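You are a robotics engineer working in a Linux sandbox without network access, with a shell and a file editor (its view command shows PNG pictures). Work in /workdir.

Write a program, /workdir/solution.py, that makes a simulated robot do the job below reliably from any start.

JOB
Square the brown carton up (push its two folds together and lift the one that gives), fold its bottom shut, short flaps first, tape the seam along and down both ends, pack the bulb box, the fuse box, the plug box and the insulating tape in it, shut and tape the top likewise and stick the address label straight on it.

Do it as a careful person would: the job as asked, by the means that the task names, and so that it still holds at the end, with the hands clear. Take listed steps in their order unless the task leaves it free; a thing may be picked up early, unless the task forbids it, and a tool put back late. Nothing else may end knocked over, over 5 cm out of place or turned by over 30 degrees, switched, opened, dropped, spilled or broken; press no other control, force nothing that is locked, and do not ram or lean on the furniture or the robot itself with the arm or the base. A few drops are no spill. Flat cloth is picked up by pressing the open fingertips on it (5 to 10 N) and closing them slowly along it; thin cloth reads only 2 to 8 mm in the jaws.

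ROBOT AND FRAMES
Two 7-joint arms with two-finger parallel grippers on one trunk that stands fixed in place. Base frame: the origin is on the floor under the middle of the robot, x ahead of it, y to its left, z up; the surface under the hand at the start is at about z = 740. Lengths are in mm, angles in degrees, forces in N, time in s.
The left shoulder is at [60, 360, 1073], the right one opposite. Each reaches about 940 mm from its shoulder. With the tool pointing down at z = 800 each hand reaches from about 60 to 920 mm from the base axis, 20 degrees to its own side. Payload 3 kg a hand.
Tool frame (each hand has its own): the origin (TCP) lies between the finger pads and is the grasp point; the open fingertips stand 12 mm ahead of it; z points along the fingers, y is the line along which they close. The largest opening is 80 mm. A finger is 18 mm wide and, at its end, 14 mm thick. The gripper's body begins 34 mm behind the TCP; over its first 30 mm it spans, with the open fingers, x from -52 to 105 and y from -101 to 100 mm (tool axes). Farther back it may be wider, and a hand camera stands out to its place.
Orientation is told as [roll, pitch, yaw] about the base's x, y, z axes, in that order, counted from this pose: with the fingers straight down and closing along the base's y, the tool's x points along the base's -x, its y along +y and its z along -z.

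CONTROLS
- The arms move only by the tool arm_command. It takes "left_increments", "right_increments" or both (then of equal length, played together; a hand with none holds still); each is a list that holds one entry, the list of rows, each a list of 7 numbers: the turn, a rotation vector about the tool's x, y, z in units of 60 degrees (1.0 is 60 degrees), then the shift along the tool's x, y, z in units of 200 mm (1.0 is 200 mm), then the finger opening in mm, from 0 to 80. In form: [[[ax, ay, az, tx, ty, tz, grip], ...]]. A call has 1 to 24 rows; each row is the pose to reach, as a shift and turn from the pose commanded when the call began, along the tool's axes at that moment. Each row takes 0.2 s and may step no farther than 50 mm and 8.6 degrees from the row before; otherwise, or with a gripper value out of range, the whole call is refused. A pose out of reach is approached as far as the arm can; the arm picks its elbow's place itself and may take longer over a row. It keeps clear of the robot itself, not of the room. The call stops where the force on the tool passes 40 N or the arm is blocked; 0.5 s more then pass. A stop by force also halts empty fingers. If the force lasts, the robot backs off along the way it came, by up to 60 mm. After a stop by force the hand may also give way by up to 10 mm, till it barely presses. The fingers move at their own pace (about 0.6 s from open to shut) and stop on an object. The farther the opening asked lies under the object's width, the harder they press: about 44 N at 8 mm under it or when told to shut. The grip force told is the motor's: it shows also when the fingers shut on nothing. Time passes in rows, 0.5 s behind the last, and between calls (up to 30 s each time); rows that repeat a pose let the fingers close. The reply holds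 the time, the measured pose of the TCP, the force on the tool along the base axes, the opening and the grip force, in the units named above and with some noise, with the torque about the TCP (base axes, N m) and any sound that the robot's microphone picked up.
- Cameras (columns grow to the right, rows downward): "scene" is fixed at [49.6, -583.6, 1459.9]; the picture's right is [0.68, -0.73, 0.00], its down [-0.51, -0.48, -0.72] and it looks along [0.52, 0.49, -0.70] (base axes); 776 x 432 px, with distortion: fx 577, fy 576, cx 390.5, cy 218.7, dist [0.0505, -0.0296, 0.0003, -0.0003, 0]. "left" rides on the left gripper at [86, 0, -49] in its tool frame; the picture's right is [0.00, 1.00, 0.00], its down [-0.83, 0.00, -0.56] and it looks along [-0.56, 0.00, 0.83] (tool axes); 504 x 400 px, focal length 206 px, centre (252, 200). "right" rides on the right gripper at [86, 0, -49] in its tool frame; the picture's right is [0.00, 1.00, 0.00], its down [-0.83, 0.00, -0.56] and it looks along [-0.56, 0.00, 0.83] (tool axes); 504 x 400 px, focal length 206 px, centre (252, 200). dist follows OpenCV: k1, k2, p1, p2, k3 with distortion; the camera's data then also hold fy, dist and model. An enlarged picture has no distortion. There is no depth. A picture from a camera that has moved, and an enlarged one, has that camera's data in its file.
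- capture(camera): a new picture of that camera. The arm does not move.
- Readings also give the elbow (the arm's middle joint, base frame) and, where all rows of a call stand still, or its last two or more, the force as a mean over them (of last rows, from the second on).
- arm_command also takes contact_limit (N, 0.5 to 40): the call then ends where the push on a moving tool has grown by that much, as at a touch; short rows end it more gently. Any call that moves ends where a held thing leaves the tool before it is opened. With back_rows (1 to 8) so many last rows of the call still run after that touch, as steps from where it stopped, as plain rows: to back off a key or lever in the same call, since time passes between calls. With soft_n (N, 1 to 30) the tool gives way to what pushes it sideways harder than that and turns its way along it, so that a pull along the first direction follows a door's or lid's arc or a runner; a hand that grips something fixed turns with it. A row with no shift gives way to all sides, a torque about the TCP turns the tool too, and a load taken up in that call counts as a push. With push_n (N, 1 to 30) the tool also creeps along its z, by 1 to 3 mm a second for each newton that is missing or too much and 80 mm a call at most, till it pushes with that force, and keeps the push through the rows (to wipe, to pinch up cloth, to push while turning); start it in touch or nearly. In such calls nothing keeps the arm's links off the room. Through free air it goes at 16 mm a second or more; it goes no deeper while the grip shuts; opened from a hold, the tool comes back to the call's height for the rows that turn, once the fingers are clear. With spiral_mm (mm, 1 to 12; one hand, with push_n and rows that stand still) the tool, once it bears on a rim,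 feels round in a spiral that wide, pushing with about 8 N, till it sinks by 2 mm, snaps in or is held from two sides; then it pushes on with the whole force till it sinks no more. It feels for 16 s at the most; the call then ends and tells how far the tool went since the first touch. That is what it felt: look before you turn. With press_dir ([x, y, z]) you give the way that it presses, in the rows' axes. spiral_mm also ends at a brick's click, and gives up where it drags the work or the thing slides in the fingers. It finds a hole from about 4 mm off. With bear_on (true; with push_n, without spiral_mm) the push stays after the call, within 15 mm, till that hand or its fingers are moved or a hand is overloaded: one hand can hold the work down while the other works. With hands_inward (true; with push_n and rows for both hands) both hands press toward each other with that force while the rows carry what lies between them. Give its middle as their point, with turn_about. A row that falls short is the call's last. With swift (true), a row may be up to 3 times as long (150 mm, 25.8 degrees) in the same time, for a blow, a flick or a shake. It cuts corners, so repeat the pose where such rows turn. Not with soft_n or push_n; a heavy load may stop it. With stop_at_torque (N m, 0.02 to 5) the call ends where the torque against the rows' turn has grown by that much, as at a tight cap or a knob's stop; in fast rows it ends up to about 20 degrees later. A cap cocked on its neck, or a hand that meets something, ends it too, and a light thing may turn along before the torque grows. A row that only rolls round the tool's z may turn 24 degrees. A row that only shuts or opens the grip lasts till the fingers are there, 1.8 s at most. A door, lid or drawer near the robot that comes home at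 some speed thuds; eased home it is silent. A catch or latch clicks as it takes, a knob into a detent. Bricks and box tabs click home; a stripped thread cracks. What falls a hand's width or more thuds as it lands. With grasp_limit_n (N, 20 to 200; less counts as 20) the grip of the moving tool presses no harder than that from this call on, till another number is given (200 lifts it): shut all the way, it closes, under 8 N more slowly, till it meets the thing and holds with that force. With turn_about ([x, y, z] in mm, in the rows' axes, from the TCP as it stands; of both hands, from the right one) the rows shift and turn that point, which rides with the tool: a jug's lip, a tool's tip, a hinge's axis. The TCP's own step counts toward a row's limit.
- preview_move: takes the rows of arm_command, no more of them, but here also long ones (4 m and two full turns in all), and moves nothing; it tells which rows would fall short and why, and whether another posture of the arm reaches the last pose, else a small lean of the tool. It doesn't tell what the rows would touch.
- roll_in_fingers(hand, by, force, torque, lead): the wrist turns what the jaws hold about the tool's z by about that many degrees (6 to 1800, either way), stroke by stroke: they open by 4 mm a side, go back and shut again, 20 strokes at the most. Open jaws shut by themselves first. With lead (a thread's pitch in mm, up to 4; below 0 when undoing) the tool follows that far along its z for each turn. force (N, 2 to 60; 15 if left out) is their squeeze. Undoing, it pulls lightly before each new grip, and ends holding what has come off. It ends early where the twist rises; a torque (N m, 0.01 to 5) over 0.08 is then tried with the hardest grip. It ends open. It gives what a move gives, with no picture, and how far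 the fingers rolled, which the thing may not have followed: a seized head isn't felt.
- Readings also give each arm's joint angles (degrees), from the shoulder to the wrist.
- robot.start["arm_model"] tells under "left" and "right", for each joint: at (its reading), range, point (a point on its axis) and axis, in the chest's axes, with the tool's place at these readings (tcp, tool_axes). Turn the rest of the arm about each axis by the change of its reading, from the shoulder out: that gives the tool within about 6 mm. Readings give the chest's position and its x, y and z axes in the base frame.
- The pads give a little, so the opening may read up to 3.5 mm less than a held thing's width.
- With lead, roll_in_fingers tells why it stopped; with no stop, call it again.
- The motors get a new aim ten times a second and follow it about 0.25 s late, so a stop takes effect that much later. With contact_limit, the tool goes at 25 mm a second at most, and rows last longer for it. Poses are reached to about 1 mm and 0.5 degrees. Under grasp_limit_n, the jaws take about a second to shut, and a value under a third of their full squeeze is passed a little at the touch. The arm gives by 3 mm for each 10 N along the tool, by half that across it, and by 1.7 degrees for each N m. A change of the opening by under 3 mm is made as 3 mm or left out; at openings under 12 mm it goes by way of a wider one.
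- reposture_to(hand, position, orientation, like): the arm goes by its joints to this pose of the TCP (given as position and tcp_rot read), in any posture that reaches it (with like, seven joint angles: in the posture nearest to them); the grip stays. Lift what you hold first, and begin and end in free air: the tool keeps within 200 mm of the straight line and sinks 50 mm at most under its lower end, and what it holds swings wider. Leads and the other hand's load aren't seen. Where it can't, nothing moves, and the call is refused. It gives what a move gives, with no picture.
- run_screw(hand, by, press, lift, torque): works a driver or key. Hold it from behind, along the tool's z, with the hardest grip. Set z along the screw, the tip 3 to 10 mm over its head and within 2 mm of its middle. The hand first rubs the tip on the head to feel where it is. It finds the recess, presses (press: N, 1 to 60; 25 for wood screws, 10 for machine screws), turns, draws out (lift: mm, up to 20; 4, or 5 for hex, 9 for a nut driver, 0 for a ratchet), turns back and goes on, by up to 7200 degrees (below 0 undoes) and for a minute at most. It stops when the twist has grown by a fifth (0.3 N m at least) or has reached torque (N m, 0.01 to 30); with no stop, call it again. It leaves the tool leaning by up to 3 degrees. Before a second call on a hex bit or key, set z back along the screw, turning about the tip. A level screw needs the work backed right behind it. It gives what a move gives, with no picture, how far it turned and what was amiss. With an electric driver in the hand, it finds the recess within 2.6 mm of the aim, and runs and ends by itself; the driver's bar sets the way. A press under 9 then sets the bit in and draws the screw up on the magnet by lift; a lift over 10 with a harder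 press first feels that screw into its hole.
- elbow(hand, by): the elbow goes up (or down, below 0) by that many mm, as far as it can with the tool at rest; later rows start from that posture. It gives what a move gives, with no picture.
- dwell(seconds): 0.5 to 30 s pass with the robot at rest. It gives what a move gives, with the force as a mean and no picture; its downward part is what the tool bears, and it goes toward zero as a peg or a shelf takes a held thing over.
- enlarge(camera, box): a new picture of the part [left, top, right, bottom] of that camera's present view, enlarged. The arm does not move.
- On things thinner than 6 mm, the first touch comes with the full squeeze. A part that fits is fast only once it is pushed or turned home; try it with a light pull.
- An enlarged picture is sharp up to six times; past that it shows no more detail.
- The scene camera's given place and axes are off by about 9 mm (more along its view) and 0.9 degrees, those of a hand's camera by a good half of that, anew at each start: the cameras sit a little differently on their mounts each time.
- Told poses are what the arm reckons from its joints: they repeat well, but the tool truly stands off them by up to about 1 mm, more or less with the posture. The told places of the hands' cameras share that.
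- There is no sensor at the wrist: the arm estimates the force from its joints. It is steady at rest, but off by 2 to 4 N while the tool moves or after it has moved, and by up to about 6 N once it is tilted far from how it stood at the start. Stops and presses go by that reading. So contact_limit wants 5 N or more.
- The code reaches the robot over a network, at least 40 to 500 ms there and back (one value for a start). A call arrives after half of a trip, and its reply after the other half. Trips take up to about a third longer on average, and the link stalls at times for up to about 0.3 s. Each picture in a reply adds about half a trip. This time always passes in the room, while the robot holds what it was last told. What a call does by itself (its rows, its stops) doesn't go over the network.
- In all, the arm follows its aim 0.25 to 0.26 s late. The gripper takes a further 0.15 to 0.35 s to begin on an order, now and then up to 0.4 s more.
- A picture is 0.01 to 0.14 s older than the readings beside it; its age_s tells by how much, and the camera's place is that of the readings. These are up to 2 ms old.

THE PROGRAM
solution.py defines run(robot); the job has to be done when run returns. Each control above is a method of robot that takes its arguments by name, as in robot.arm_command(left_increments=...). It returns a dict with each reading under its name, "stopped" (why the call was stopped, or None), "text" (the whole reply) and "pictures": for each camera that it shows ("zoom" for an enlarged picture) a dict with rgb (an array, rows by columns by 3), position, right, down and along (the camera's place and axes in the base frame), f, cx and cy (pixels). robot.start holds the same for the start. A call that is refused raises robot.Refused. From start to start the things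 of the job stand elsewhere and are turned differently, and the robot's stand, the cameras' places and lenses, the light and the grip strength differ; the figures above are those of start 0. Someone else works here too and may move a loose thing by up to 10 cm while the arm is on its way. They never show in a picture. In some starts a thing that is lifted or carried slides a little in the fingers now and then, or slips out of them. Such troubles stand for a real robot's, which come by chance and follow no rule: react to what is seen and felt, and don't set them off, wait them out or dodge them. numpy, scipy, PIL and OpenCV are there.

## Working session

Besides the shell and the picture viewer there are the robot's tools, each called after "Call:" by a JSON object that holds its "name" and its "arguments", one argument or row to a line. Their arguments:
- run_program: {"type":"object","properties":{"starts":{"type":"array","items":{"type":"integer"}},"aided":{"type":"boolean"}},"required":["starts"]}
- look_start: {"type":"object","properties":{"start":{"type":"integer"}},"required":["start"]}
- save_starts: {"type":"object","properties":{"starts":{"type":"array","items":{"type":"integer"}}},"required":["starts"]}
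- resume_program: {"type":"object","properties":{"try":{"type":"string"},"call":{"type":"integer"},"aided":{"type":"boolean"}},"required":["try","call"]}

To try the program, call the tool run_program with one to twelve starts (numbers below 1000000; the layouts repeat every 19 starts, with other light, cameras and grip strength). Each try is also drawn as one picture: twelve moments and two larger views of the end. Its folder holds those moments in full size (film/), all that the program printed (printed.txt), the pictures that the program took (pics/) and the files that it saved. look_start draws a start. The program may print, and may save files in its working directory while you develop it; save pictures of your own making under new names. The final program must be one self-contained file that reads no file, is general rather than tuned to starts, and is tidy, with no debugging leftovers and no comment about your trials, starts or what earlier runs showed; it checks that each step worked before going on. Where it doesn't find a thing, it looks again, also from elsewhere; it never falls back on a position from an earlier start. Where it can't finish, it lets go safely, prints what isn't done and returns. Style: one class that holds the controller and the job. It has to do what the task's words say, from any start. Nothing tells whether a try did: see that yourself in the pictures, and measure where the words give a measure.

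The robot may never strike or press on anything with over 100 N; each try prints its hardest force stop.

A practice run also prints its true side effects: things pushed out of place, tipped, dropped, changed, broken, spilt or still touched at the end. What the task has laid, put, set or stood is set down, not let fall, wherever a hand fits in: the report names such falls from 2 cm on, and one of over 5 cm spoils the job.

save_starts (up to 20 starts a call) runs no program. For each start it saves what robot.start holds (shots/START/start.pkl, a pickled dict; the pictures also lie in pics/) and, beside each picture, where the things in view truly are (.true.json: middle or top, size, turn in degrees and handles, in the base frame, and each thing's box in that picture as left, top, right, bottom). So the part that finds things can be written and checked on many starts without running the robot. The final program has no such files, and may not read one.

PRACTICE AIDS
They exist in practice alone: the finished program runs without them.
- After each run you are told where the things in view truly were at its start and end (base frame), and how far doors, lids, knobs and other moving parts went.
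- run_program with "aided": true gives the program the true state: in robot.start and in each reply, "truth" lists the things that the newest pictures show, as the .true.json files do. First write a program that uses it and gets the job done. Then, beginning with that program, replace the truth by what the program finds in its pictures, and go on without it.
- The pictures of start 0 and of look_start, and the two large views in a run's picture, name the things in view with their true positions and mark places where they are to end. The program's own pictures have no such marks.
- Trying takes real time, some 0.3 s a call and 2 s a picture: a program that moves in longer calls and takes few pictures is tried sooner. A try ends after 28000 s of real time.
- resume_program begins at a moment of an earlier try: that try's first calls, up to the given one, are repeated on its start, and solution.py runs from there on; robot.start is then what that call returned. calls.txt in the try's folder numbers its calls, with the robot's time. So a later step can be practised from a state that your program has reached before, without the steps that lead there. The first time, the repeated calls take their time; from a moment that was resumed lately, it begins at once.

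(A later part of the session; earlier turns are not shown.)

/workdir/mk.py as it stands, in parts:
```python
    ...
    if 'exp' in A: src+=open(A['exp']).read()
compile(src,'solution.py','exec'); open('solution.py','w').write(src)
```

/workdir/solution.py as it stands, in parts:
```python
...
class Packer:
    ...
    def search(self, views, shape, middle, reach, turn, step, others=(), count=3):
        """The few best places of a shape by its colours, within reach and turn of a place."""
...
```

```bash
cd /workdir && cp -r src src_106; awk 'length>120{print FILENAME": "FNR}' solution.py; python3 - <<'E'
import ast,re
s=open('solution.py').read(); t=ast.parse(s)
names=[n.name for n in ast.walk(t) if isinstance(n,ast.FunctionDef)]
consts=[x.id for n in t.body if isinstance(n,ast.Assign) for tg in n.targets for x in ast.walk(tg) if isinstance(x,ast.Name)]
imports=[(a.asname or a.name).split('.')[0] for n in t.body if isinstance(n,(ast.Import,ast.ImportFrom)) for a in n.names]
for n in set(names+consts+imports):
    if len(re.findall(r'\b'+n+r'\b',s))<2: print('unused',n)
attrs=set(re.findall(r'self\.(\w+)',s))
for a in attrs:
    if len(re.findall(r'self\.'+a+r'\b',s))<2 and a not in names: print('attr once',a)
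# unused locals / args
for f in ast.walk(t):
    if isinstance(f,ast.FunctionDef):
        loads={n.id for n in ast.walk(f) if isinstance(n,ast.Name) and isinstance(n.ctx,ast.Load)}
        stores={n.id for n in ast.walk(f) if isinstance(n,ast.Name) and isinstance(n.ctx,ast.Store)}|{a.arg for a in f.args.args}
        u=stores-loads-{'_','self'}
        if u: print(f.name,f.lineno,u)
print(len(s.split('\n')),'lines'); print(re.findall(r'#[^\n]*',re.sub(r'# -{10,}[^\n]*','',s)))
print([l for l in s.split('\n') if re.search(r'truth|open\(|pickle|print\(|start \d|trial|earlier',l)])
E
sed -n 1,113p solution.py
```

```text
unused __init__
2271 lines
['# The hand camera in the tool frame: its place, and its right, down and along as columns.', '# Mean and spread of log(red / green) and log(blue / green).', '# The carton: inner half sizes, card thickness, half heights of the walls, lengths of the flaps.', '# Size and colour of what is packed.', '# Where each goes in the carton: how far left of its middle, on what, and how long it may lie across.', '# The tape gun, in the frame of a hand that comes square on its handle: its roller, and spheres (x, y, z, radius)', '# that fill it.  Its seat is how it lies in the jaws: shifted along x and z, and pitched.  It is taken at the', '# pitch to which its weight would turn it.', '# A comfortable posture, the spread of the postures that are tried, and where an idle hand waits.', '# What stands beside and behind the leaflet is kept clear of as a whole.']
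["            print(f'Backing off: {trouble}')", "            print(f'The label sits {abs(place[2]):.0f} degrees askew.')", "                print(f'Trouble: {trouble}')", "                print('Not done: ' + ', '.join(name for name, _ in steps[number:-1]) + '.')"]
"""Erects a flat carton, packs it, tapes it and labels it, with two arms.

Lengths are in mm, angles in degrees.  A pose is (position, axes, finger opening).  A place is
(x, y, yaw) on the table.  A solid is (centre, axes, half sizes, colour, number of sides).
"""
import functools
import itertools
import re

import cv2
import numpy as np
from scipy.spatial.transform import Rotation

TABLE = 740.0
AHEAD, LEFT, UP = np.eye(3)
ORIGIN = np.zeros(3)
FINGERS_DOWN = np.diag([-1.0, 1.0, -1.0])
HANDS = ('left', 'right')
SIDE = {'left': 1, 'right': -1}

# The hand camera in the tool frame: its place, and its right, down and along as columns.
CAMERA_AT = np.array([86.0, 0.0, -49.0])
CAMERA_AXES = np.array([[0.0, -0.8269, -0.5623], [1.0, 0.0, 0.0], [0.0, -0.5623, 0.8269]])

# Mean and spread of log(red / green) and log(blue / green).
COLOURS = {
    'kraft': (0.21, -0.40, 0.11, 0.14), 'wood': (0.60, -0.60, 0.14, 0.35),
    'white': (0.01, -0.07, 0.08, 0.08), 'slate': (-0.12, 0.10, 0.14, 0.16),
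    'yellow': (0.15, -1.05, 0.12, 0.35), 'red': (0.88, -0.15, 0.35, 0.13),
    'blue': (-0.45, 0.40, 0.22, 0.18), 'green': (-0.58, -0.54, 0.32, 0.28),
    'orange': (0.43, -0.85, 0.10, 0.25), 'crimson': (0.97, -0.21, 0.33, 0.16),
}

# The carton: inner half sizes, card thickness, half heights of the walls, lengths of the flaps.
HALF_LENGTH, HALF_WIDTH, CARD = 110.0, 75.0, 3.5
LONG_WALL, SHORT_WALL, LONG_FLAP, SHORT_FLAP = 50.5, 46.5, 75.0, 77.0
MIDDLE_LEVEL = {'lying': TABLE + HALF_WIDTH + CARD, 'inverted': TABLE + LONG_WALL + LONG_FLAP,
                'on end': TABLE + HALF_LENGTH + CARD, 'upright': TABLE + LONG_WALL + CARD / 2}
OPEN, SPREAD, SPRUNG, SHUT = (0, 0, 0, 0), (-52, 0, -52, 0), (51, 90, 51, 90), (90, 90, 90, 90)

# Size and colour of what is packed.
GOODS = {
    'bulb box': ((85, 40, 40), 'yellow'), 'fuse box': ((66, 42, 24), 'crimson'),
    'plug box': ((60, 52, 40), 'blue'), 'insulating tape': ((54, 54, 19), 'green'),
}
# Where each goes in the carton: how far left of its middle, on what, and how long it may lie across.
SLOTS = {'bulb box': (-29, None, 85), 'fuse box': (-32, 'bulb box', 66),
         'plug box': (45, None, 54), 'insulating tape': (42, 'plug box', 54)}
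LABEL_LEVEL, LABEL_ASIDE = TABLE + 75, 36.0

# The tape gun, in the frame of a hand that comes square on its handle: its roller, and spheres (x, y, z, radius)
# that fill it.  Its seat is how it lies in the jaws: shifted along x and z, and pitched.  It is taken at the
# pitch to which its weight would turn it.
GUN_SEAT = np.array([22.8, -7.0, 17.3])
ROLLER, ROLLER_RADIUS, HANDLE = np.array([-194.2, -36.5, 0.0]), 12.0, 22.0
ROLLER_OUT = HALF_LENGTH + CARD + ROLLER_RADIUS
GUN_SPHERES = np.array([(-91, 27, 0, 56), (-160, -15, 0, 28), (-188, -32, 0, 20), (45, 0, 0, 18), (88, 0, 0, 18)])

# A comfortable posture, the spread of the postures that are tried, and where an idle hand waits.
EASY_POSTURE = np.array([0.0, -10, 0, 125, 0, 65, -20])
POSTURE_SPREAD = np.array([45.0, 30, 45, 15, 85, 30, 70])
PARKED = {hand: (np.array([330.0, 560 * SIDE[hand], 1130]), FINGERS_DOWN, 80) for hand in HANDS}
ARM, UPPER_ARM, FOREARM, WRIST, WRIST_AND_HAND = np.s_[:11, :6, 6:13, 10:11, 11:]
TRUNK = (np.array([[0.0, 0, 900]]), np.array([150.0]))
NO_LOAD = np.zeros((0, 4))
NO_GO = 100


def vec(*values):
    return np.array(values, float)


def unit(v):
    return v / np.linalg.norm(v)


def sin(deg):
    return np.sin(np.radians(deg))


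def cos(deg):
    return np.cos(np.radians(deg))


def wrap(deg, period=360):
    return (deg + period / 2) % period - period / 2


def heading(deg):
    return vec(cos(deg), sin(deg), 0)


def about(axis, deg):
    return Rotation.from_rotvec(np.radians(deg) * np.asarray(axis, float)).as_matrix()


def yawed(deg):
    return np.array([[cos(deg), -sin(deg), 0], [sin(deg), cos(deg), 0], [0, 0, 1]])


def axes_from(z, y):
    return np.column_stack([np.cross(y, z), y, z])


def roll_pitch_yaw(turn):
    yaw = np.degrees(np.arctan2(turn[1, 0], turn[0, 0]))
    rest = yawed(-yaw) @ turn
    return np.r_[np.degrees(np.arctan2((-rest[1, 2], -rest[2, 0]), (rest[1, 1], rest[0, 0]))), yaw]


def angle_between(first, second):
    return np.degrees(np.arccos(np.clip((np.sum(first * second) - 1) / 2, -1, 1)))
```

```bash
cd /workdir && python3 mk.py final && md5sum solution.py && tail -3 solution.py
```

```text
eb0d52655251413332655754a9417b1b  solution.py

def run(robot):
    Packer(robot).run()
```

Call:
{"name": "run_program", "arguments": {
  "starts": [130,131,132,133,134,135,136,137,138,140],
  "aided": false
}}

```text
start 130: the program ran to its end; ended at 1537 s after 710 calls; force stops 0; side effects: none; picture: runs/107_start130/film.png
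truly, at the start (base frame, mm): brown carton middle [476.0, -148.0, 742.0], turned -96.0 degrees; bulb box middle [393.0, 10.0, 760.0], turned -4.0 degrees; brown carton inside top [431.0, -143.0, 818.0], turned -96.0 degrees; fuse box middle [368.0, 87.0, 752.0], turned -72.0 degrees; plug box middle [477.0, 128.0, 760.0], turned 150.0 degrees; insulating tape middle [503.0, 10.0, 749.0], turned 90.0 degrees; address label middle [608.0, 75.0, 815.0], turned -90.0 degrees; label feeder middle [634.0, 75.0, 777.0], turned -90.0 degrees; brown carton back wall middle [459.0, -297.0, 751.0], turned to 178.0 degrees (shut 90.0, open 0.0); brown carton back top flap middle [548.0, -307.0, 751.0], turned to 0.0 degrees (shut 90.0, open 0.0); brown carton right wall middle [455.0, -332.0, 744.0], turned to 2.0 degrees (shut 90.0, open 0.0); brown carton right top flap middle [540.0, -341.0, 744.0], turned to -0.0 degrees (shut 90.0, open 0.0); brown carton front top flap middle [564.0, -158.0, 742.0], turned to 0.0 degrees (shut 90.0, open 0.0); brown carton left wall middle [480.0, -113.0, 748.0], turned to 2.0 degrees (shut 90.0, open 0.0); brown carton back bottom flap middle [371.0, -287.0, 751.0], turned to 0.0 degrees (shut 90.0, open 0.0); brown carton left top flap middle [564.0, -122.0, 748.0], turned to 0.0 degrees (shut 90.0, open 0.0)
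truly, at the end (base frame, mm): brown carton middle [468.0, -193.0, 792.0], turned 30.0 degrees; bulb box middle [525.0, -286.0, 764.0], turned 120.0 degrees; fuse box middle [526.0, -288.0, 796.0], turned -60.0 degrees; plug box middle [488.0, -220.0, 763.0], turned -152.0 degrees; insulating tape middle [488.0, -224.0, 793.0], turned -155.0 degrees; address label middle [497.0, -226.0, 845.0], turned -60.0 degrees; brown carton left top flap middle [444.0, -295.0, 839.0], turned to 90.0 degrees (shut 90.0, open 0.0); red tape gun middle [512.0, -580.0, 769.0], turned 10.0 degrees; brown carton left wall middle [411.0, -315.0, 792.0], turned to 88.7 degrees (shut 90.0, open 0.0); brown carton back top flap middle [528.0, -292.0, 843.0], turned to 90.2 degrees (shut 90.0, open 0.0)
truly, parts that move: brown carton back wall turns from 90 (shut) to 0 (open) degrees: 178 at the start, 45.8 to 178 on the way, 91.3 at the end; brown carton back top flap turns from 90 (shut) to 0 (open) degrees: 0 at the start, -89 to 90.3 on the way, 90.2 at the end; brown carton right wall turns from 90 (shut) to 0 (open) degrees: 2 at the start, 2 to 134.2 on the way, 88.7 at the end; brown carton right top flap turns from 90 (shut) to 0 (open) degrees: -0 at the start, -0 to 146.2 on the way, 90 at the end; brown carton front top flap turns from 90 (shut) to 0 (open) degrees: 0 at the start, -86.5 to 90.3 on the way, 90.3 at the end; brown carton left wall turns from 90 (shut) to 0 (open) degrees: 2 at the start, 2 to 134.2 on the way, 88.7 at the end; brown carton back bottom flap turns from 90 (shut) to 0 (open) degrees: 0 at the start, -0.2 to 90.3 on the way, 90 at the end; brown carton left top flap turns from 90 (shut) to 0 (open) degrees: 0 at the start, 0 to 147.4 on the way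, 90 at the end

start 131: the program ran to its end; ended at 1343 s after 632 calls; force stops 0; side effects: none; picture: runs/107_start131/film.png
truly, at the start (base frame, mm): brown carton middle [433.0, -130.0, 742.0], turned -90.0 degrees; bulb box middle [299.0, 27.0, 760.0], turned 84.0 degrees; brown carton inside top [388.0, -130.0, 818.0], turned -90.0 degrees; fuse box middle [293.0, 169.0, 752.0], turned 81.0 degrees; plug box middle [434.0, 36.0, 760.0], turned 38.0 degrees; insulating tape middle [594.0, -35.0, 749.0], turned 126.0 degrees; address label middle [558.0, 125.0, 815.0], turned -90.0 degrees; label feeder middle [584.0, 125.0, 777.0], turned -90.0 degrees; box file middle [813.0, 115.0, 890.0], turned -88.0 degrees; brown carton back top flap middle [522.0, -280.0, 751.0], turned to 0.0 degrees (shut 90.0, open 0.0); carton leaflet middle [797.0, -205.0, 873.0], turned -90.0 degrees; brown carton right top flap middle [518.0, -315.0, 744.0], turned to -0.0 degrees (shut 90.0, open 0.0); brown carton front top flap middle [522.0, -130.0, 742.0], turned to 0.0 degrees (shut 90.0, open 0.0); brown carton back wall middle [433.0, -280.0, 751.0], turned to 178.0 degrees (shut 90.0, open 0.0); brown carton left top flap middle [518.0, -95.0, 748.0], turned to 0.0 degrees (shut 90.0, open 0.0); brown carton right wall middle [433.0, -315.0, 744.0], turned to 2.0 degrees (shut 90.0, open 0.0)
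truly, at the end (base frame, mm): brown carton middle [477.0, -193.0, 792.0], turned 30.0 degrees; bulb box middle [535.0, -286.0, 764.0], turned 120.0 degrees; fuse box middle [537.0, -289.0, 796.0], turned 120.0 degrees; plug box middle [498.0, -220.0, 763.0], turned -151.0 degrees; insulating tape middle [499.0, -223.0, 793.0], turned 152.0 degrees; address label middle [502.0, -227.0, 845.0], turned -60.0 degrees; red tape gun middle [466.0, -527.0, 769.0], turned 10.0 degrees; brown carton left top flap middle [453.0, -295.0, 839.0], turned to 90.0 degrees (shut 90.0, open 0.0); brown carton left wall middle [421.0, -315.0, 792.0], turned to 88.6 degrees (shut 90.0, open 0.0); brown carton back top flap middle [538.0, -291.0, 843.0], turned to 90.2 degrees (shut 90.0, open 0.0)
truly, parts that move: brown carton back top flap turns from 90 (shut) to 0 (open) degrees: 0 at the start, -87.4 to 90.3 on the way, 90.2 at the end; brown carton right top flap turns from 90 (shut) to 0 (open) degrees: -0 at the start, -0 to 146.8 on the way, 90 at the end; brown carton front top flap turns from 90 (shut) to 0 (open) degrees: 0 at the start, -87.6 to 90.3 on the way, 90.3 at the end; brown carton back wall turns from 90 (shut) to 0 (open) degrees: 178 at the start, 46 to 178 on the way, 91.4 at the end; brown carton left top flap turns from 90 (shut) to 0 (open) degrees: 0 at the start, 0 to 147.9 on the way, 90 at the end; brown carton right wall turns from 90 (shut) to 0 (open) degrees: 2 at the start, 2 to 134 on the way, 88.6 at the end; brown carton back bottom flap turns from 90 (shut) to 0 (open) degrees: 0 at the start, -0.1 to 90.3 on the way, 90 at the end; brown carton left wall turns from 90 (shut) to 0 (open) degrees: 2 at the start, 2 to 134 on the way, 88.6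 at the end

start 132: the program ran to its end; ended at 1425 s after 672 calls; force stops 0; side effects: none; picture: runs/107_start132/film.png
truly, at the start (base frame, mm): bulb box middle [368.0, 110.0, 760.0], turned 101.0 degrees; brown carton inside top [362.0, -111.0, 818.0], turned -95.0 degrees; fuse box middle [310.0, 211.0, 752.0], turned -88.0 degrees; plug box middle [416.0, 237.0, 760.0], turned -5.0 degrees; insulating tape middle [454.0, 72.0, 749.0], turned 72.0 degrees; address label middle [573.0, 119.0, 815.0], turned -84.0 degrees; carton leaflet middle [800.0, -195.0, 873.0], turned -85.0 degrees; box file middle [813.0, 165.0, 890.0], turned -88.0 degrees; label feeder middle [599.0, 121.0, 777.0], turned -84.0 degrees; brown carton front top flap middle [495.0, -122.0, 742.0], turned to 0.0 degrees (shut 90.0, open 0.0); brown carton back top flap middle [483.0, -271.0, 751.0], turned to 0.0 degrees (shut 90.0, open 0.0); brown carton left top flap middle [494.0, -86.0, 748.0], turned to 0.0 degrees (shut 90.0, open 0.0); brown carton right top flap middle [476.0, -306.0, 744.0], turned to -0.0 degrees (shut 90.0, open 0.0); brown carton back wall middle [394.0, -264.0, 751.0], turned to 178.0 degrees (shut 90.0, open 0.0); brown carton left wall middle [409.0, -80.0, 748.0], turned to 2.0 degrees (shut 90.0, open 0.0); brown carton right wall middle [391.0, -299.0, 744.0], turned to 2.0 degrees (shut 90.0, open 0.0)
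truly, at the end (base frame, mm): brown carton middle [454.0, -153.0, 792.0], turned 40.0 degrees; bulb box middle [522.0, -233.0, 764.0], turned 130.0 degrees; fuse box middle [523.0, -235.0, 795.0], turned -139.0 degrees; plug box middle [474.0, -177.0, 763.0], turned 40.0 degrees; insulating tape middle [475.0, -178.0, 793.0], turned -153.0 degrees; address label middle [486.0, -179.0, 845.0], turned -50.0 degrees; red tape gun middle [465.0, -467.0, 769.0], turned 9.0 degrees; brown carton left top flap middle [447.0, -258.0, 839.0], turned to 90.0 degrees (shut 90.0, open 0.0); brown carton left wall middle [418.0, -283.0, 792.0], turned to 89.1 degrees (shut 90.0, open 0.0)
truly, parts that move: brown carton front top flap turns from 90 (shut) to 0 (open) degrees: 0 at the start, -88.7 to 90.3 on the way, 90.3 at the end; brown carton back top flap turns from 90 (shut) to 0 (open) degrees: 0 at the start, -88 to 90.3 on the way, 90.2 at the end; brown carton left top flap turns from 90 (shut) to 0 (open) degrees: 0 at the start, 0 to 148.2 on the way, 90 at the end; brown carton right top flap turns from 90 (shut) to 0 (open) degrees: -0 at the start, -0 to 147.1 on the way, 90 at the end; brown carton back wall turns from 90 (shut) to 0 (open) degrees: 178 at the start, 45.9 to 178 on the way, 90.9 at the end; brown carton left wall turns from 90 (shut) to 0 (open) degrees: 2 at the start, 2 to 134.1 on the way, 89.1 at the end; brown carton right wall turns from 90 (shut) to 0 (open) degrees: 2 at the start, 2 to 134.1 on the way, 89.1 at the end; brown carton back bottom flap turns from 90 (shut) to 0 (open) degrees: 0 at the start, -0.2 to 90.4 on the way, 90 at the end

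start 133: the program ran to its end; ended at 1117 s after 505 calls; force stops 0; side effects: none; picture: runs/107_start133/film.png
truly, at the start (base frame, mm): brown carton middle [550.0, -158.0, 742.0], turned -116.0 degrees; bulb box middle [347.0, 17.0, 760.0], turned -76.0 degrees; brown carton inside top [510.0, -139.0, 818.0], turned -116.0 degrees; fuse box middle [394.0, 146.0, 752.0], turned 150.0 degrees; plug box middle [441.0, 56.0, 760.0], turned 168.0 degrees; insulating tape middle [579.0, 14.0, 749.0], turned 107.0 degrees; address label middle [592.0, 142.0, 815.0], turned -101.0 degrees; label feeder middle [618.0, 137.0, 777.0], turned -101.0 degrees; brown carton back wall middle [484.0, -293.0, 751.0], turned to 178.0 degrees (shut 90.0, open 0.0); brown carton left wall middle [566.0, -127.0, 748.0], turned to 2.0 degrees (shut 90.0, open 0.0); brown carton back bottom flap middle [404.0, -254.0, 751.0], turned to 0.0 degrees (shut 90.0, open 0.0); brown carton front bottom flap middle [470.0, -119.0, 742.0], turned to 0.0 degrees (shut 90.0, open 0.0); brown carton left bottom flap middle [489.0, -89.0, 748.0], turned to 0.0 degrees (shut 90.0, open 0.0); brown carton back top flap middle [564.0, -332.0, 751.0], turned to 0.0 degrees (shut 90.0, open 0.0); brown carton front top flap middle [630.0, -198.0, 742.0], turned to 0.0 degrees (shut 90.0, open 0.0); brown carton right wall middle [468.0, -325.0, 744.0], turned to 2.0 degrees (shut 90.0, open 0.0)
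truly, at the end (base frame, mm): brown carton middle [580.0, -158.0, 792.0], turned 0.0 degrees; bulb box middle [583.0, -202.0, 764.0], turned -90.0 degrees; brown carton inside top [579.0, -235.0, 748.0], turned 0.0 degrees; fuse box middle [584.0, -277.0, 774.0], turned 90.0 degrees; plug box middle [447.0, 60.0, 760.0], turned 170.0 degrees; insulating tape middle [579.0, 14.0, 749.0], turned 107.0 degrees; address label middle [592.0, 142.0, 815.0], turned -101.0 degrees; red tape gun middle [498.0, -523.0, 769.0], turned 7.0 degrees; brown carton back top flap middle [583.0, -342.0, 867.0], turned to -52.0 degrees (shut 90.0, open 0.0); brown carton left top flap middle [470.0, -235.0, 877.0], turned to 0.0 degrees (shut 90.0, open 0.0)
truly, parts that move: brown carton back wall turns from 90 (shut) to 0 (open) degrees: 178 at the start, 46 to 178 on the way, 91.6 at the end; brown carton left wall turns from 90 (shut) to 0 (open) degrees: 2 at the start, 2 to 134 on the way, 88.4 at the end; brown carton back bottom flap turns from 90 (shut) to 0 (open) degrees: 0 at the start, 0 to 90.3 on the way, 90.2 at the end; brown carton front bottom flap turns from 90 (shut) to 0 (open) degrees: 0 at the start, 0 to 90.3 on the way, 90.2 at the end; brown carton left bottom flap turns from 90 (shut) to 0 (open) degrees: 0 at the start, 0 to 149 on the way, 89.9 at the end; brown carton back top flap turns from 90 (shut) to 0 (open) degrees: 0 at the start, -88.6 to 1.4 on the way, -52 at the end; brown carton front top flap turns from 90 (shut) to 0 (open) degrees: 0 at the start, -85.7 to 2.8 on the way, -50.1 at the end; brown carton right wall turns from 90 (shut) to 0 (open) degrees: 2 at the start, 2 to 134 on the way, 88.4 at the end
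Trouble: the plug box does not go down
Trouble: the plug box does not go down
Trouble: the plug box does not go down
Trouble: the plug box does not go down
Not done: packing the plug box, packing the insulating tape, raising the flaps, folding the short top flaps, folding the long top flaps, taping the top, sticking the label on, putting the tape gun back.

start 134: the program ran to its end; ended at 1468 s after 652 calls; force stops 0; side effects: none; picture: runs/107_start134/film.png
truly, at the start (base frame, mm): brown carton middle [483.0, -180.0, 742.0], turned -90.0 degrees; bulb box middle [356.0, -7.0, 760.0], turned -16.0 degrees; brown carton inside top [438.0, -180.0, 818.0], turned -90.0 degrees; fuse box middle [368.0, 104.0, 752.0], turned -15.0 degrees; plug box middle [505.0, 132.0, 760.0], turned 32.0 degrees; insulating tape middle [505.0, -36.0, 749.0], turned -77.0 degrees; address label middle [608.0, 75.0, 815.0], turned -90.0 degrees; brown carton back top flap middle [572.0, -330.0, 751.0], turned to 0.0 degrees (shut 90.0, open 0.0); brown carton back wall middle [483.0, -330.0, 751.0], turned to 178.0 degrees (shut 90.0, open 0.0); brown carton right top flap middle [568.0, -365.0, 744.0], turned to -0.0 degrees (shut 90.0, open 0.0); brown carton right wall middle [483.0, -365.0, 744.0], turned to 2.0 degrees (shut 90.0, open 0.0); brown carton front top flap middle [572.0, -180.0, 742.0], turned to 0.0 degrees (shut 90.0, open 0.0); brown carton left top flap middle [568.0, -145.0, 748.0], turned to 0.0 degrees (shut 90.0, open 0.0); brown carton back bottom flap middle [394.0, -330.0, 751.0], turned to 0.0 degrees (shut 90.0, open 0.0); brown carton left wall middle [483.0, -145.0, 748.0], turned to 2.0 degrees (shut 90.0,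 open 0.0); brown carton right bottom flap middle [398.0, -365.0, 744.0], turned to -0.0 degrees (shut 90.0, open 0.0)
truly, at the end (base frame, mm): brown carton middle [472.0, -195.0, 792.0], turned 30.0 degrees; bulb box middle [529.0, -287.0, 764.0], turned 120.0 degrees; fuse box middle [530.0, -289.0, 796.0], turned -60.0 degrees; plug box middle [493.0, -224.0, 763.0], turned -151.0 degrees; insulating tape middle [492.0, -223.0, 793.0], turned -50.0 degrees; address label middle [497.0, -229.0, 845.0], turned -60.0 degrees; brown carton left top flap middle [448.0, -296.0, 839.0], turned to 89.9 degrees (shut 90.0, open 0.0); red tape gun middle [517.0, -581.0, 769.0], turned 10.0 degrees; brown carton left wall middle [415.0, -316.0, 792.0], turned to 88.3 degrees (shut 90.0, open 0.0); brown carton back top flap middle [533.0, -293.0, 843.0], turned to 90.2 degrees (shut 90.0, open 0.0)
truly, parts that move: brown carton back top flap turns from 90 (shut) to 0 (open) degrees: 0 at the start, -87.9 to 90.3 on the way, 90.2 at the end; brown carton back wall turns from 90 (shut) to 0 (open) degrees: 178 at the start, 46.3 to 178 on the way, 91.7 at the end; brown carton right top flap turns from 90 (shut) to 0 (open) degrees: -0 at the start, -0 to 147.6 on the way, 89.9 at the end; brown carton right wall turns from 90 (shut) to 0 (open) degrees: 2 at the start, 2 to 133.7 on the way, 88.3 at the end; brown carton front top flap turns from 90 (shut) to 0 (open) degrees: 0 at the start, -86.7 to 90.2 on the way, 90.2 at the end; brown carton left top flap turns from 90 (shut) to 0 (open) degrees: 0 at the start, 0 to 146.6 on the way, 89.9 at the end; brown carton back bottom flap turns from 90 (shut) to 0 (open) degrees: 0 at the start, 0 to 90.3 on the way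, 90 at the end; brown carton left wall turns from 90 (shut) to 0 (open) degrees: 2 at the start, 2 to 133.7 on the way, 88.3 at the end

start 135: the program ran to its end; ended at 1411 s after 668 calls; force stops 0; side effects: none; picture: runs/107_start135/film.png
truly, at the start (base frame, mm): bulb box middle [365.0, 139.0, 760.0], turned -1.0 degrees; brown carton inside top [471.0, -140.0, 818.0], turned -53.0 degrees; fuse box middle [394.0, 218.0, 752.0], turned 35.0 degrees; plug box middle [495.0, 236.0, 760.0], turned 6.0 degrees; insulating tape middle [486.0, 127.0, 749.0], turned -88.0 degrees; address label middle [608.0, 143.0, 815.0], turned -88.0 degrees; label feeder middle [634.0, 144.0, 777.0], turned -88.0 degrees; box file middle [863.0, 165.0, 890.0], turned -88.0 degrees; brown carton back wall middle [597.0, -232.0, 751.0], turned to 178.0 degrees (shut 90.0, open 0.0); brown carton back bottom flap middle [526.0, -286.0, 751.0], turned to 0.0 degrees (shut 90.0, open 0.0); brown carton right bottom flap middle [551.0, -311.0, 744.0], turned to -0.0 degrees (shut 90.0, open 0.0); brown carton back top flap middle [668.0, -178.0, 751.0], turned to 0.0 degrees (shut 90.0, open 0.0); brown carton front bottom flap middle [436.0, -166.0, 742.0], turned to 0.0 degrees (shut 90.0, open 0.0); brown carton left wall middle [485.0, -85.0, 748.0], turned to 2.0 degrees (shut 90.0, open 0.0); brown carton left bottom flap middle [417.0, -136.0, 748.0], turned to 0.0 degrees (shut 90.0, open 0.0); red tape gun middle [495.0, -457.0, 769.0], turned 16.0 degrees
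truly, at the end (base frame, mm): brown carton middle [529.0, -77.0, 792.0], turned 30.0 degrees; plug box middle [548.0, -102.0, 763.0], turned 29.0 degrees; insulating tape middle [548.0, -105.0, 793.0], turned 34.0 degrees; address label middle [553.0, -110.0, 845.0], turned -60.0 degrees; red tape gun middle [501.0, -451.0, 769.0], turned 15.0 degrees
truly, parts that move: brown carton back wall turns from 90 (shut) to 0 (open) degrees: 178 at the start, 45.9 to 178 on the way, 91.7 at the end; brown carton back bottom flap turns from 90 (shut) to 0 (open) degrees: 0 at the start, 0 to 90.3 on the way, 90 at the end; brown carton right bottom flap turns from 90 (shut) to 0 (open) degrees: -0 at the start, -0.1 to 149 on the way, 89.7 at the end; brown carton back top flap turns from 90 (shut) to 0 (open) degrees: 0 at the start, -87.5 to 90.3 on the way, 90.2 at the end; brown carton front bottom flap turns from 90 (shut) to 0 (open) degrees: 0 at the start, 0 to 90.3 on the way, 90 at the end; brown carton left wall turns from 90 (shut) to 0 (open) degrees: 2 at the start, 2 to 134.1 on the way, 88.3 at the end; brown carton left bottom flap turns from 90 (shut) to 0 (open) degrees: 0 at the start, 0 to 148.3 on the way, 89.7 at the end; brown carton left top flap turns from 90 (shut) to 0 (open) degrees: 0 at the start, 0 to 146.1 on the way, 89.9 at the end
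Trouble: stopped in row 4 (left hand): the held thing left the tool; the commanded pose is now the measured one

start 136: the program ran to its end; ended at 1523 s after 660 calls; force stops 0; side effects: none; picture: runs/107_start136/film.png
truly, at the start (base frame, mm): brown carton middle [533.0, -130.0, 742.0], turned -90.0 degrees; bulb box middle [385.0, 41.0, 760.0], turned 112.0 degrees; brown carton inside top [488.0, -130.0, 818.0], turned -90.0 degrees; fuse box middle [397.0, 190.0, 752.0], turned -20.0 degrees; plug box middle [570.0, 162.0, 760.0], turned 89.0 degrees; insulating tape middle [552.0, 32.0, 749.0], turned -89.0 degrees; address label middle [658.0, 125.0, 815.0], turned -90.0 degrees; brown carton back wall middle [533.0, -280.0, 751.0], turned to 178.0 degrees (shut 90.0, open 0.0); brown carton back top flap middle [622.0, -280.0, 751.0], turned to 0.0 degrees (shut 90.0, open 0.0); brown carton right wall middle [533.0, -315.0, 744.0], turned to 2.0 degrees (shut 90.0, open 0.0); brown carton right top flap middle [618.0, -315.0, 744.0], turned to -0.0 degrees (shut 90.0, open 0.0); brown carton back bottom flap middle [444.0, -280.0, 751.0], turned to 0.0 degrees (shut 90.0, open 0.0); brown carton right bottom flap middle [448.0, -315.0, 744.0], turned to -0.0 degrees (shut 90.0, open 0.0); label feeder middle [684.0, 125.0, 777.0], turned -90.0 degrees; brown carton front top flap middle [622.0, -130.0, 742.0], turned to 0.0 degrees (shut 90.0, open 0.0); brown carton left wall middle [533.0, -95.0, 748.0], turned to 2.0 degrees (shut 90.0, open 0.0)
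truly, at the end (base frame, mm): brown carton middle [520.0, -120.0, 792.0], turned 30.0 degrees; brown carton inside top [559.0, -186.0, 748.0], turned 30.0 degrees; plug box middle [539.0, -146.0, 763.0], turned -150.0 degrees; insulating tape middle [542.0, -150.0, 793.0], turned 31.0 degrees; address label middle [548.0, -152.0, 845.0], turned -59.0 degrees; red tape gun middle [564.0, -529.0, 769.0], turned 10.0 degrees
truly, parts that move: brown carton back wall turns from 90 (shut) to 0 (open) degrees: 178 at the start, 46.2 to 178 on the way, 91.7 at the end; brown carton back top flap turns from 90 (shut) to 0 (open) degrees: 0 at the start, -87.6 to 90.3 on the way, 90.2 at the end; brown carton right wall turns from 90 (shut) to 0 (open) degrees: 2 at the start, 2 to 133.8 on the way, 88.3 at the end; brown carton right top flap turns from 90 (shut) to 0 (open) degrees: -0 at the start, -0 to 147.8 on the way, 90 at the end; brown carton back bottom flap turns from 90 (shut) to 0 (open) degrees: 0 at the start, -0.1 to 90.3 on the way, 90 at the end; brown carton right bottom flap turns from 90 (shut) to 0 (open) degrees: -0 at the start, -0 to 148.6 on the way, 89.7 at the end; brown carton front top flap turns from 90 (shut) to 0 (open) degrees: 0 at the start, -86.6 to 90.3 on the way, 90.3 at the end; brown carton left wall turns from 90 (shut) to 0 (open) degrees: 2 at the start, 2 to 133.8 on the way, 88.3 at the end

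start 137: the program ran to its end; ended at 1374 s after 633 calls; force stops 0; side effects: none; picture: runs/107_start137/film.png
truly, at the start (base frame, mm): brown carton middle [484.0, -167.0, 742.0], turned -72.0 degrees; bulb box middle [563.0, 40.0, 760.0], turned -148.0 degrees; brown carton inside top [441.0, -180.0, 818.0], turned -72.0 degrees; fuse box middle [430.0, 95.0, 752.0], turned -23.0 degrees; plug box middle [518.0, 166.0, 760.0], turned 86.0 degrees; insulating tape middle [663.0, -24.0, 749.0], turned -44.0 degrees; address label middle [665.0, 130.0, 815.0], turned -87.0 degrees; brown carton back wall middle [530.0, -309.0, 751.0], turned to 178.0 degrees (shut 90.0, open 0.0); brown carton back bottom flap middle [445.0, -336.0, 751.0], turned to 0.0 degrees (shut 90.0, open 0.0); brown carton front bottom flap middle [399.0, -194.0, 742.0], turned to 0.0 degrees (shut 90.0, open 0.0); brown carton back top flap middle [614.0, -282.0, 751.0], turned to 0.0 degrees (shut 90.0, open 0.0); brown carton left wall middle [473.0, -133.0, 748.0], turned to 2.0 degrees (shut 90.0, open 0.0); brown carton left bottom flap middle [392.0, -159.0, 748.0], turned to 0.0 degrees (shut 90.0, open 0.0); brown carton front top flap middle [568.0, -139.0, 742.0], turned to 0.0 degrees (shut 90.0, open 0.0); brown carton left top flap middle [554.0, -107.0, 748.0], turned to 0.0 degrees (shut 90.0, open 0.0); label feeder middle [691.0, 131.0, 777.0], turned -87.0 degrees
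truly, at the end (base frame, mm): brown carton middle [456.0, -126.0, 792.0], turned 40.0 degrees; bulb box middle [521.0, -209.0, 764.0], turned 129.0 degrees; brown carton inside top [505.0, -185.0, 748.0], turned 40.0 degrees; fuse box middle [523.0, -210.0, 796.0], turned -51.0 degrees; plug box middle [475.0, -155.0, 763.0], turned -141.0 degrees; insulating tape middle [482.0, -163.0, 793.0], turned 146.0 degrees; address label middle [484.0, -155.0, 845.0], turned -50.0 degrees
truly, parts that move: brown carton back wall turns from 90 (shut) to 0 (open) degrees: 178 at the start, 46.4 to 178 on the way, 92 at the end; brown carton back bottom flap turns from 90 (shut) to 0 (open) degrees: 0 at the start, -0.2 to 90.4 on the way, 90 at the end; brown carton front bottom flap turns from 90 (shut) to 0 (open) degrees: 0 at the start, 0 to 90.3 on the way, 90 at the end; brown carton back top flap turns from 90 (shut) to 0 (open) degrees: 0 at the start, -88.4 to 90.3 on the way, 90.2 at the end; brown carton left wall turns from 90 (shut) to 0 (open) degrees: 2 at the start, 2 to 133.6 on the way, 88 at the end; brown carton left bottom flap turns from 90 (shut) to 0 (open) degrees: 0 at the start, 0 to 147.6 on the way, 89.7 at the end; brown carton front top flap turns from 90 (shut) to 0 (open) degrees: 0 at the start, -88.2 to 90.3 on the way, 90.3 at the end; brown carton left top flap turns from 90 (shut) to 0 (open) degrees: 0 at the start, 0 to 148.9 on the way, 90.2 at the end

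start 138: the program ran to its end; ended at 1578 s after 687 calls; force stops 0; side effects: none; picture: runs/107_start138/film.png
truly, at the start (base frame, mm): bulb box middle [429.0, 35.0, 760.0], turned -114.0 degrees; brown carton inside top [422.0, -187.0, 818.0], turned -70.0 degrees; fuse box middle [455.0, 156.0, 752.0], turned -109.0 degrees; plug box middle [531.0, 182.0, 760.0], turned 94.0 degrees; insulating tape middle [567.0, 45.0, 749.0], turned -177.0 degrees; address label middle [676.0, 57.0, 815.0], turned -92.0 degrees; brown carton back top flap middle [599.0, -282.0, 751.0], turned to 0.0 degrees (shut 90.0, open 0.0); brown carton back wall middle [515.0, -313.0, 751.0], turned to 178.0 degrees (shut 90.0, open 0.0); label feeder middle [702.0, 56.0, 777.0], turned -92.0 degrees; box file middle [913.0, 115.0, 890.0], turned -88.0 degrees; brown carton front top flap middle [547.0, -141.0, 742.0], turned to 0.0 degrees (shut 90.0, open 0.0); brown carton back bottom flap middle [432.0, -343.0, 751.0], turned to 0.0 degrees (shut 90.0, open 0.0); brown carton left top flap middle [532.0, -110.0, 748.0], turned to 0.0 degrees (shut 90.0, open 0.0); brown carton right bottom flap middle [448.0, -375.0, 744.0], turned to -0.0 degrees (shut 90.0, open 0.0); carton leaflet middle [870.0, -244.0, 873.0], turned -87.0 degrees; brown carton left wall middle [452.0, -139.0, 748.0], turned to 2.0 degrees (shut 90.0, open 0.0)
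truly, at the end (base frame, mm): brown carton middle [480.0, -189.0, 792.0], turned 30.0 degrees; bulb box middle [537.0, -282.0, 764.0], turned -60.0 degrees; fuse box middle [541.0, -287.0, 796.0], turned -150.0 degrees; plug box middle [502.0, -218.0, 763.0], turned 29.0 degrees; insulating tape middle [504.0, -223.0, 793.0], turned -53.0 degrees; address label middle [504.0, -222.0, 845.0], turned -60.0 degrees; brown carton left top flap middle [455.0, -291.0, 839.0], turned to 90.0 degrees (shut 90.0, open 0.0); brown carton left wall middle [422.0, -310.0, 792.0], turned to 88.7 degrees (shut 90.0, open 0.0); brown carton back top flap middle [540.0, -288.0, 843.0], turned to 90.2 degrees (shut 90.0, open 0.0)
truly, parts that move: brown carton back top flap turns from 90 (shut) to 0 (open) degrees: 0 at the start, -88.3 to 90.3 on the way, 90.2 at the end; brown carton back wall turns from 90 (shut) to 0 (open) degrees: 178 at the start, 46.1 to 178 on the way, 91.3 at the end; brown carton front top flap turns from 90 (shut) to 0 (open) degrees: 0 at the start, -88 to 90.3 on the way, 90.3 at the end; brown carton back bottom flap turns from 90 (shut) to 0 (open) degrees: 0 at the start, -0.3 to 90.3 on the way, 90 at the end; brown carton left top flap turns from 90 (shut) to 0 (open) degrees: 0 at the start, 0 to 148.1 on the way, 90 at the end; brown carton right bottom flap turns from 90 (shut) to 0 (open) degrees: -0 at the start, -0 to 149.2 on the way, 89.7 at the end; brown carton left wall turns from 90 (shut) to 0 (open) degrees: 2 at the start, 2 to 133.9 on the way, 88.7 at the end; brown carton front bottom flap turns from 90 (shut) to 0 (open) degrees: 0 at the start, 0 to 90.3 on the way, 90 at the end
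Trouble: stopped in row 7 (right hand): the held thing left the tool; the commanded pose is now the measured one

start 140: the program ran to its end; ended at 1532 s after 757 calls; force stops 0; side effects: none; picture: runs/107_start140/film.png
truly, at the start (base frame, mm): brown carton middle [385.0, -107.0, 742.0], turned -79.0 degrees; bulb box middle [327.0, 94.0, 760.0], turned 59.0 degrees; brown carton inside top [341.0, -116.0, 819.0], turned -79.0 degrees; fuse box middle [331.0, 236.0, 752.0], turned 39.0 degrees; plug box middle [452.0, 227.0, 760.0], turned -172.0 degrees; insulating tape middle [424.0, 134.0, 749.0], turned 46.0 degrees; address label middle [574.0, 202.0, 815.0], turned -83.0 degrees; carton leaflet middle [757.0, -188.0, 873.0], turned -94.0 degrees; brown carton back top flap middle [502.0, -237.0, 751.0], turned to 0.0 degrees (shut 90.0, open 0.0); box file middle [813.0, 165.0, 890.0], turned -88.0 degrees; label feeder middle [600.0, 206.0, 777.0], turned -83.0 degrees; brown carton back wall middle [414.0, -254.0, 751.0], turned to 178.0 degrees (shut 90.0, open 0.0); brown carton front top flap middle [472.0, -90.0, 742.0], turned to 0.0 degrees (shut 90.0, open 0.0); red tape gun middle [451.0, -428.0, 769.0], turned 19.0 degrees; brown carton left top flap middle [462.0, -56.0, 748.0], turned to 0.0 degrees (shut 90.0, open 0.0); cabin door lever middle [971.0, 461.0, 1021.0], turned to -0.0 degrees (shut 0.0, open 40.0)
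truly, at the end (base frame, mm): brown carton middle [421.0, -129.0, 792.0], turned 40.0 degrees; bulb box middle [490.0, -208.0, 764.0], turned 130.0 degrees; fuse box middle [492.0, -211.0, 796.0], turned -51.0 degrees; plug box middle [444.0, -152.0, 763.0], turned -141.0 degrees; insulating tape middle [441.0, -151.0, 793.0], turned -154.0 degrees; address label middle [457.0, -156.0, 845.0], turned -51.0 degrees; red tape gun middle [450.0, -422.0, 769.0], turned 18.0 degrees; brown carton left top flap middle [415.0, -233.0, 839.0], turned to 90.0 degrees (shut 90.0, open 0.0)
truly, parts that move: brown carton back top flap turns from 90 (shut) to 0 (open) degrees: 0 at the start, -87.6 to 90.3 on the way, 90.2 at the end; brown carton back wall turns from 90 (shut) to 0 (open) degrees: 178 at the start, 45.9 to 178 on the way, 91.7 at the end; brown carton front top flap turns from 90 (shut) to 0 (open) degrees: 0 at the start, -87.9 to 90.3 on the way, 90.3 at the end; brown carton left top flap turns from 90 (shut) to 0 (open) degrees: 0 at the start, 0 to 147 on the way, 90 at the end; cabin door lever turns from 0 (shut) to 40 (open) degrees: -0 at the start, -0 to -0 on the way, -0 at the end; brown carton back bottom flap turns from 90 (shut) to 0 (open) degrees: 0 at the start, -0.4 to 90.3 on the way, 90 at the end; brown carton left wall turns from 90 (shut) to 0 (open) degrees: 2 at the start, 2 to 134.1 on the way, 88.3 at the end; brown carton front bottom flap turns from 90 (shut) to 0 (open) degrees: 0 at the start, 0 to 90.3 on the way, 90 at the end
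Trouble: stopped in row 6 (right hand): the held thing left the tool; the commanded pose is now the measured one
```

```bash
cd /workdir; cp solution.py final_107.py; ls runs/107_start133/pics | grep png | tail -32 | tr '\n' ' '; echo; sed -n '/def packing_costs/,/# ---.*label/p' src/d_job.py
```

```text
192_zoom.png 219_zoom.png 284_zoom.png 290_zoom.png 291_zoom.png 295_zoom.png 300_zoom.png 320_zoom.png 321_zoom.png 339_zoom.png 341_zoom.png 351_zoom.png 352_zoom.png 358_zoom.png 368_right.png 372_zoom.png 383_right.png 386_zoom.png 418_zoom.png 419_zoom.png 424_zoom.png 448_zoom.png 449_zoom.png 458_zoom.png 467_left.png 468_zoom.png 475_zoom.png 503_zoom.png 504_zoom.png 513_zoom.png 551_zoom.png 552_zoom.png 
    def packing_costs(self, places):
        """How well the goods can be brought to a carton at each of the places."""
        def putting(hand, k):
            axes = yawed(-90 * k) @ FINGERS_DOWN @ about(LEFT, 18)
            return self.rate([{hand: [(vec(0, 10 * k, z), axes, 60) for z in (990, 800)]}], places)[0]

        puts = {hand: np.minimum(putting(hand, -1), putting(hand, 1)) for hand in HANDS}
        costs = 0
        for name in GOODS.keys() - self.packed:
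            x, y, _ = self.places[name]
            spots = [(x, y, yaw) for yaw in range(0, 360, 45)]
            picks = {hand: np.sort(self.rate([{hand: [(UP * z, FINGERS_DOWN, 60) for z in (980, 790)]}], spots,
                                             but=list(self.things))[0])[2] for hand in HANDS}
            costs += np.minimum(np.min([picks[hand] + puts[hand] for hand in HANDS], 0), 30) / 2
            costs += penalty(np.linalg.norm(places[:, :2] - (x, y), axis=1), 260, 120) / 2
        return costs

    def inside_costs(self, points):
        """How tight the open carton is for sets of points that come down into it.  The long flaps give."""
        frame = self.frame_of(False)
        _, aside, above = np.abs((points - vec(*frame[:2], 0)) @ yawed(frame[2])).T
        beyond, above = aside - HALF_WIDTH, above - self.top()
        least, most = (np.maximum(-beyond, above * sin(angle) - beyond * cos(angle)).min(0) for angle in (50, 78))
        return penalty(most, 10, 2) + 0.25 * np.maximum(3 - least, 0)

    @staticmethod
    def holding(size, point, yaw, holds, opening):
        """Poses of the hand on a thing that stands on a point.  A hold is a pitch, and a spot on the thing."""
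        return [(point + max(size[2] + rise, 18) * UP - offset * heading(yaw),
                 yawed(yaw) @ FINGERS_DOWN @ about(LEFT, pitch), opening) for pitch, offset, rise in holds]

    @staticmethod
    def hull_of(poses):
        points = hand_points(poses[0][2])
        return np.array([position + points @ axes.T for position, axes, _ in poses])

    def tightness(self, poses, solids):
        """How near the hand comes to the solids and to the desk, on its way down to each of the poses."""
        points = self.hull_of(poses) + UP * np.arange(0, 71, 14)[:, None, None, None]
        near = [part for part in solids if gaps(poses[0][0], [part]) < 330]
        return penalty(np.minimum(gaps(points, near), points[..., 2] - TABLE + 6).min((0, 2)), 9, 2)

    def grasps(self, name, source, solids, longest=100):
        """For each way round that the jaws can take one of the goods: its turn, holds, poses and their costs."""
        size, round_ = self.lies[name], name == 'insulating tape'
        for turn in range(0, 360, 30 if round_ else 90):
            length, width = size[:2] if turn % 180 == 0 else size[1::-1]
            if width <= 70 and length <= longest:
                reach = 0 if round_ else length / 2 - 12
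                holds = np.array(list(itertools.product(
                    range(-10, 31, 5), np.unique(np.linspace(-reach, reach, 7)), (-4, 1))))
                poses = self.holding(size, vec(*source[:2], TABLE), source[2] + turn, holds, min(80, width + 20))
                costs = self.tightness(poses, solids) + np.abs(holds + (0, 0, 4)) @ (0.02, 0.05, 0.6) + 0.04 * width
                for missed in self.missed:
                    costs += [25 * np.exp(-angle_between(axes, missed) / 25) for _, axes, _ in poses]
                if costs.min() < NO_GO:
                    yield turn, holds, poses, costs

    def crowding(self, place):
        """How much an open carton at the place hinders the taking of the goods that are yet to be packed."""
        carton, names = placed(carton_shape('upright', 0, SPREAD), place), [n for n in GOODS if n not in self.packed]
        total = 0
        for number, name in enumerate(names):
            if gaps(vec(*self.places[name][:2], TABLE + 100), carton) < 130:
                solids = self.obstacles('carton', *names[:number + 1]) + carton
                total += min([40] + [costs.min() for *_, costs in self.grasps(name, self.places[name], solids)]) - 2
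        return total

    def transfers(self, name, source, spot, yaws, longest=100):
        """Ways to take one of the goods from a place and set it on a spot, with the hand at one of the yaws
        there: (cost, hand, grasp, release, the thing's place after it), the best first."""
        others = self.obstacles(name, 'carton')
        solids = others + placed(self.shape_of('carton'), self.places['carton'])
        ways = []
        for (turn, holds, grasps, taking), yaw in itertools.product(self.grasps(name, source, solids, longest), yaws):
            releases = self.holding(self.lies[name], spot, yaw, holds, grasps[0][2])
            if spot[2] > TABLE:
                costs = taking + self.inside_costs(self.hull_of(releases)) + self.tightness(releases, others)
            else:
                costs = taking + self.tightness(releases, solids)
            best = costs.argmin()
            for hand in HANDS * bool(costs[best] < NO_GO):
                reaching = sum(self.cost_of([{hand: [self.over(pose), pose]}], self.small_things())
                               for pose in (grasps[best], releases[best]))
                ways.append((costs[best] + reaching, hand, grasps[best], releases[best], vec(*spot[:2], yaw - turn)))
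        return sorted((way for way in ways if way[0] < NO_GO), key=lambda way: way[0])

    @staticmethod
    def small_things():
        return (*GOODS, 'carton', 'label')

    @staticmethod
    def over(pose):
        return shifted(pose, UP * (975 - pose[0][2]))

    def packings(self, name, source):
        aside, under, longest = SLOTS[name]
        frame = self.frame_of(False)
        spot = frame * (1, 1, 0) + aside * self.packing_side * heading(frame[2] + 90)
        spot[2] = TABLE + CARD + (self.lies[under][2] if under else 0)
        return self.transfers(name, source, spot, [frame[2] - 90, frame[2] + 90], longest)

    def next_transfer(self, name):
        """The way into the carton, or to a free spot from where there is one.  Also gives which of the two."""
        source = self.places[name]
        direct = self.packings(name, source)
        if direct and direct[0][0] < 28:
            return direct[0], True
        frame = self.frame_of(False)
        spots = np.array([(x, y, TABLE) for x in np.arange(self.desk + 55, 700, 25) for y in np.arange(-200, 300, 25)])
        costs = (penalty(gaps(spots + 10 * UP, self.obstacles(name)), 110, 50)
                 + 0.01 * np.linalg.norm(spots[:, :2] - (450, frame[1] + 200), axis=1))
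        best = (direct[0][0], direct[0], True) if direct else (2 * NO_GO, None, False)
        for _ in range(5):
            spot = spots[costs.argmin()]
            costs[np.linalg.norm(spots - spot, axis=1) < 60] += NO_GO
            for way in self.transfers(name, source, spot, [-90, -45, 0, 45, 90])[:6]:
                onward = self.packings(name, way[4])
                if onward and way[0] + onward[0][0] + 8 < best[0]:
                    best = (way[0] + onward[0][0] + 8, way, False)
            if best[0] < 30:
                break
        return best[1:]

    def take(self, name, hand, grasp):
        """Looks at one of the goods from close by and lifts it.  False if it has to be tried anew."""
        self.stage([{hand: [self.over(grasp), grasp]}], self.small_things())
        self.play([{hand: [shifted(grasp, 110 * UP)]}])
        before = self.places[name]
        if not self.find_near(hand, name, 6):
            if np.linalg.norm(self.places[name] - before) < 6:
                self.missed.append(grasp[1])
            return False
        turn = yawed(self.places[name][2] - before[2])
        grasp = self.places[name] * (1, 1, 0) + turn @ (grasp[0] - before * (1, 1, 0)), turn @ grasp[1], grasp[2]
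        self.play([{hand: [shifted(grasp, 35 * UP)]}])
        if self.lower(hand, grasp, 9):
            self.grip(hand, 0, grasp_limit_n=20)
            if min(abs(self.opening(hand) - side) for side in self.lies[name][:2]) < 5:
                self.pick_up(hand, name, functools.partial(self.set_down, name, hand, grasp, self.places[name]))
                self.loads[hand] = np.array([(0, 0, 10, 55)])
                self.play([{hand: [shifted(self.over(grasp), 0, 0)]}])
                return True
        self.missed.append(grasp[1])
        self.retrace()
        self.find_again(name)
        return False

    def set_down(self, name, hand, release, place, below=0, above=15):
        """Lowers one of the goods till it bears on something, which may be so much below or above what is planned."""
        self.stage([{hand: [shifted(self.over(release), 0, 0), shifted(release, 0, 0)]}], self.small_things())
        self.play([{hand: [shifted(release, 150 * UP, 0)]}])
        self.lower(hand, shifted(release, (1 - below) * UP, 0), 14, 4 if below else 8)
        if not self.holds(hand):
            raise RuntimeError('the ' + name + ' has slipped out')
        if self.aim[hand][0][2] > release[0][2] + above:
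            self.packing_side *= -1
            self.play([{hand: [shifted(self.over(release), 0, 0)], 'step': 20}])
            raise RuntimeError('the ' + name + ' does not go down')
        opening = min(self.opening(hand) + 16, 80)
        self.grip(hand, opening, grasp_limit_n=200)
        self.put_down(hand, name, place)
        self.play([{hand: [shifted(self.over(release), 0, opening)], 'step': 20}])

    def pack(self, name):
        for _ in range(4):
            if name in self.packed:
                break
            way, inside = self.next_transfer(name)
            if way is None:
                self.carry_for([self.raising(), self.packing_costs], False, 110, self.crowding)
                continue
            _, hand, grasp, release, place = way
            if not self.take(name, hand, grasp):
                continue
            if inside and self.jumbled:
                height = release[0][2] - grasp[0][2]
                self.set_down(name, hand, release, place, height, self.top() - TABLE - 10 - height - self.lies[name][2])
            else:
                self.set_down(name, hand, release, place)
            if inside:
                del self.things[name]
                if not self.find_inside([self.look(hand)], name):
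                    self.find_again(name)
        return name in self.packed

    # ------------------------------------------------------------------ the label
```

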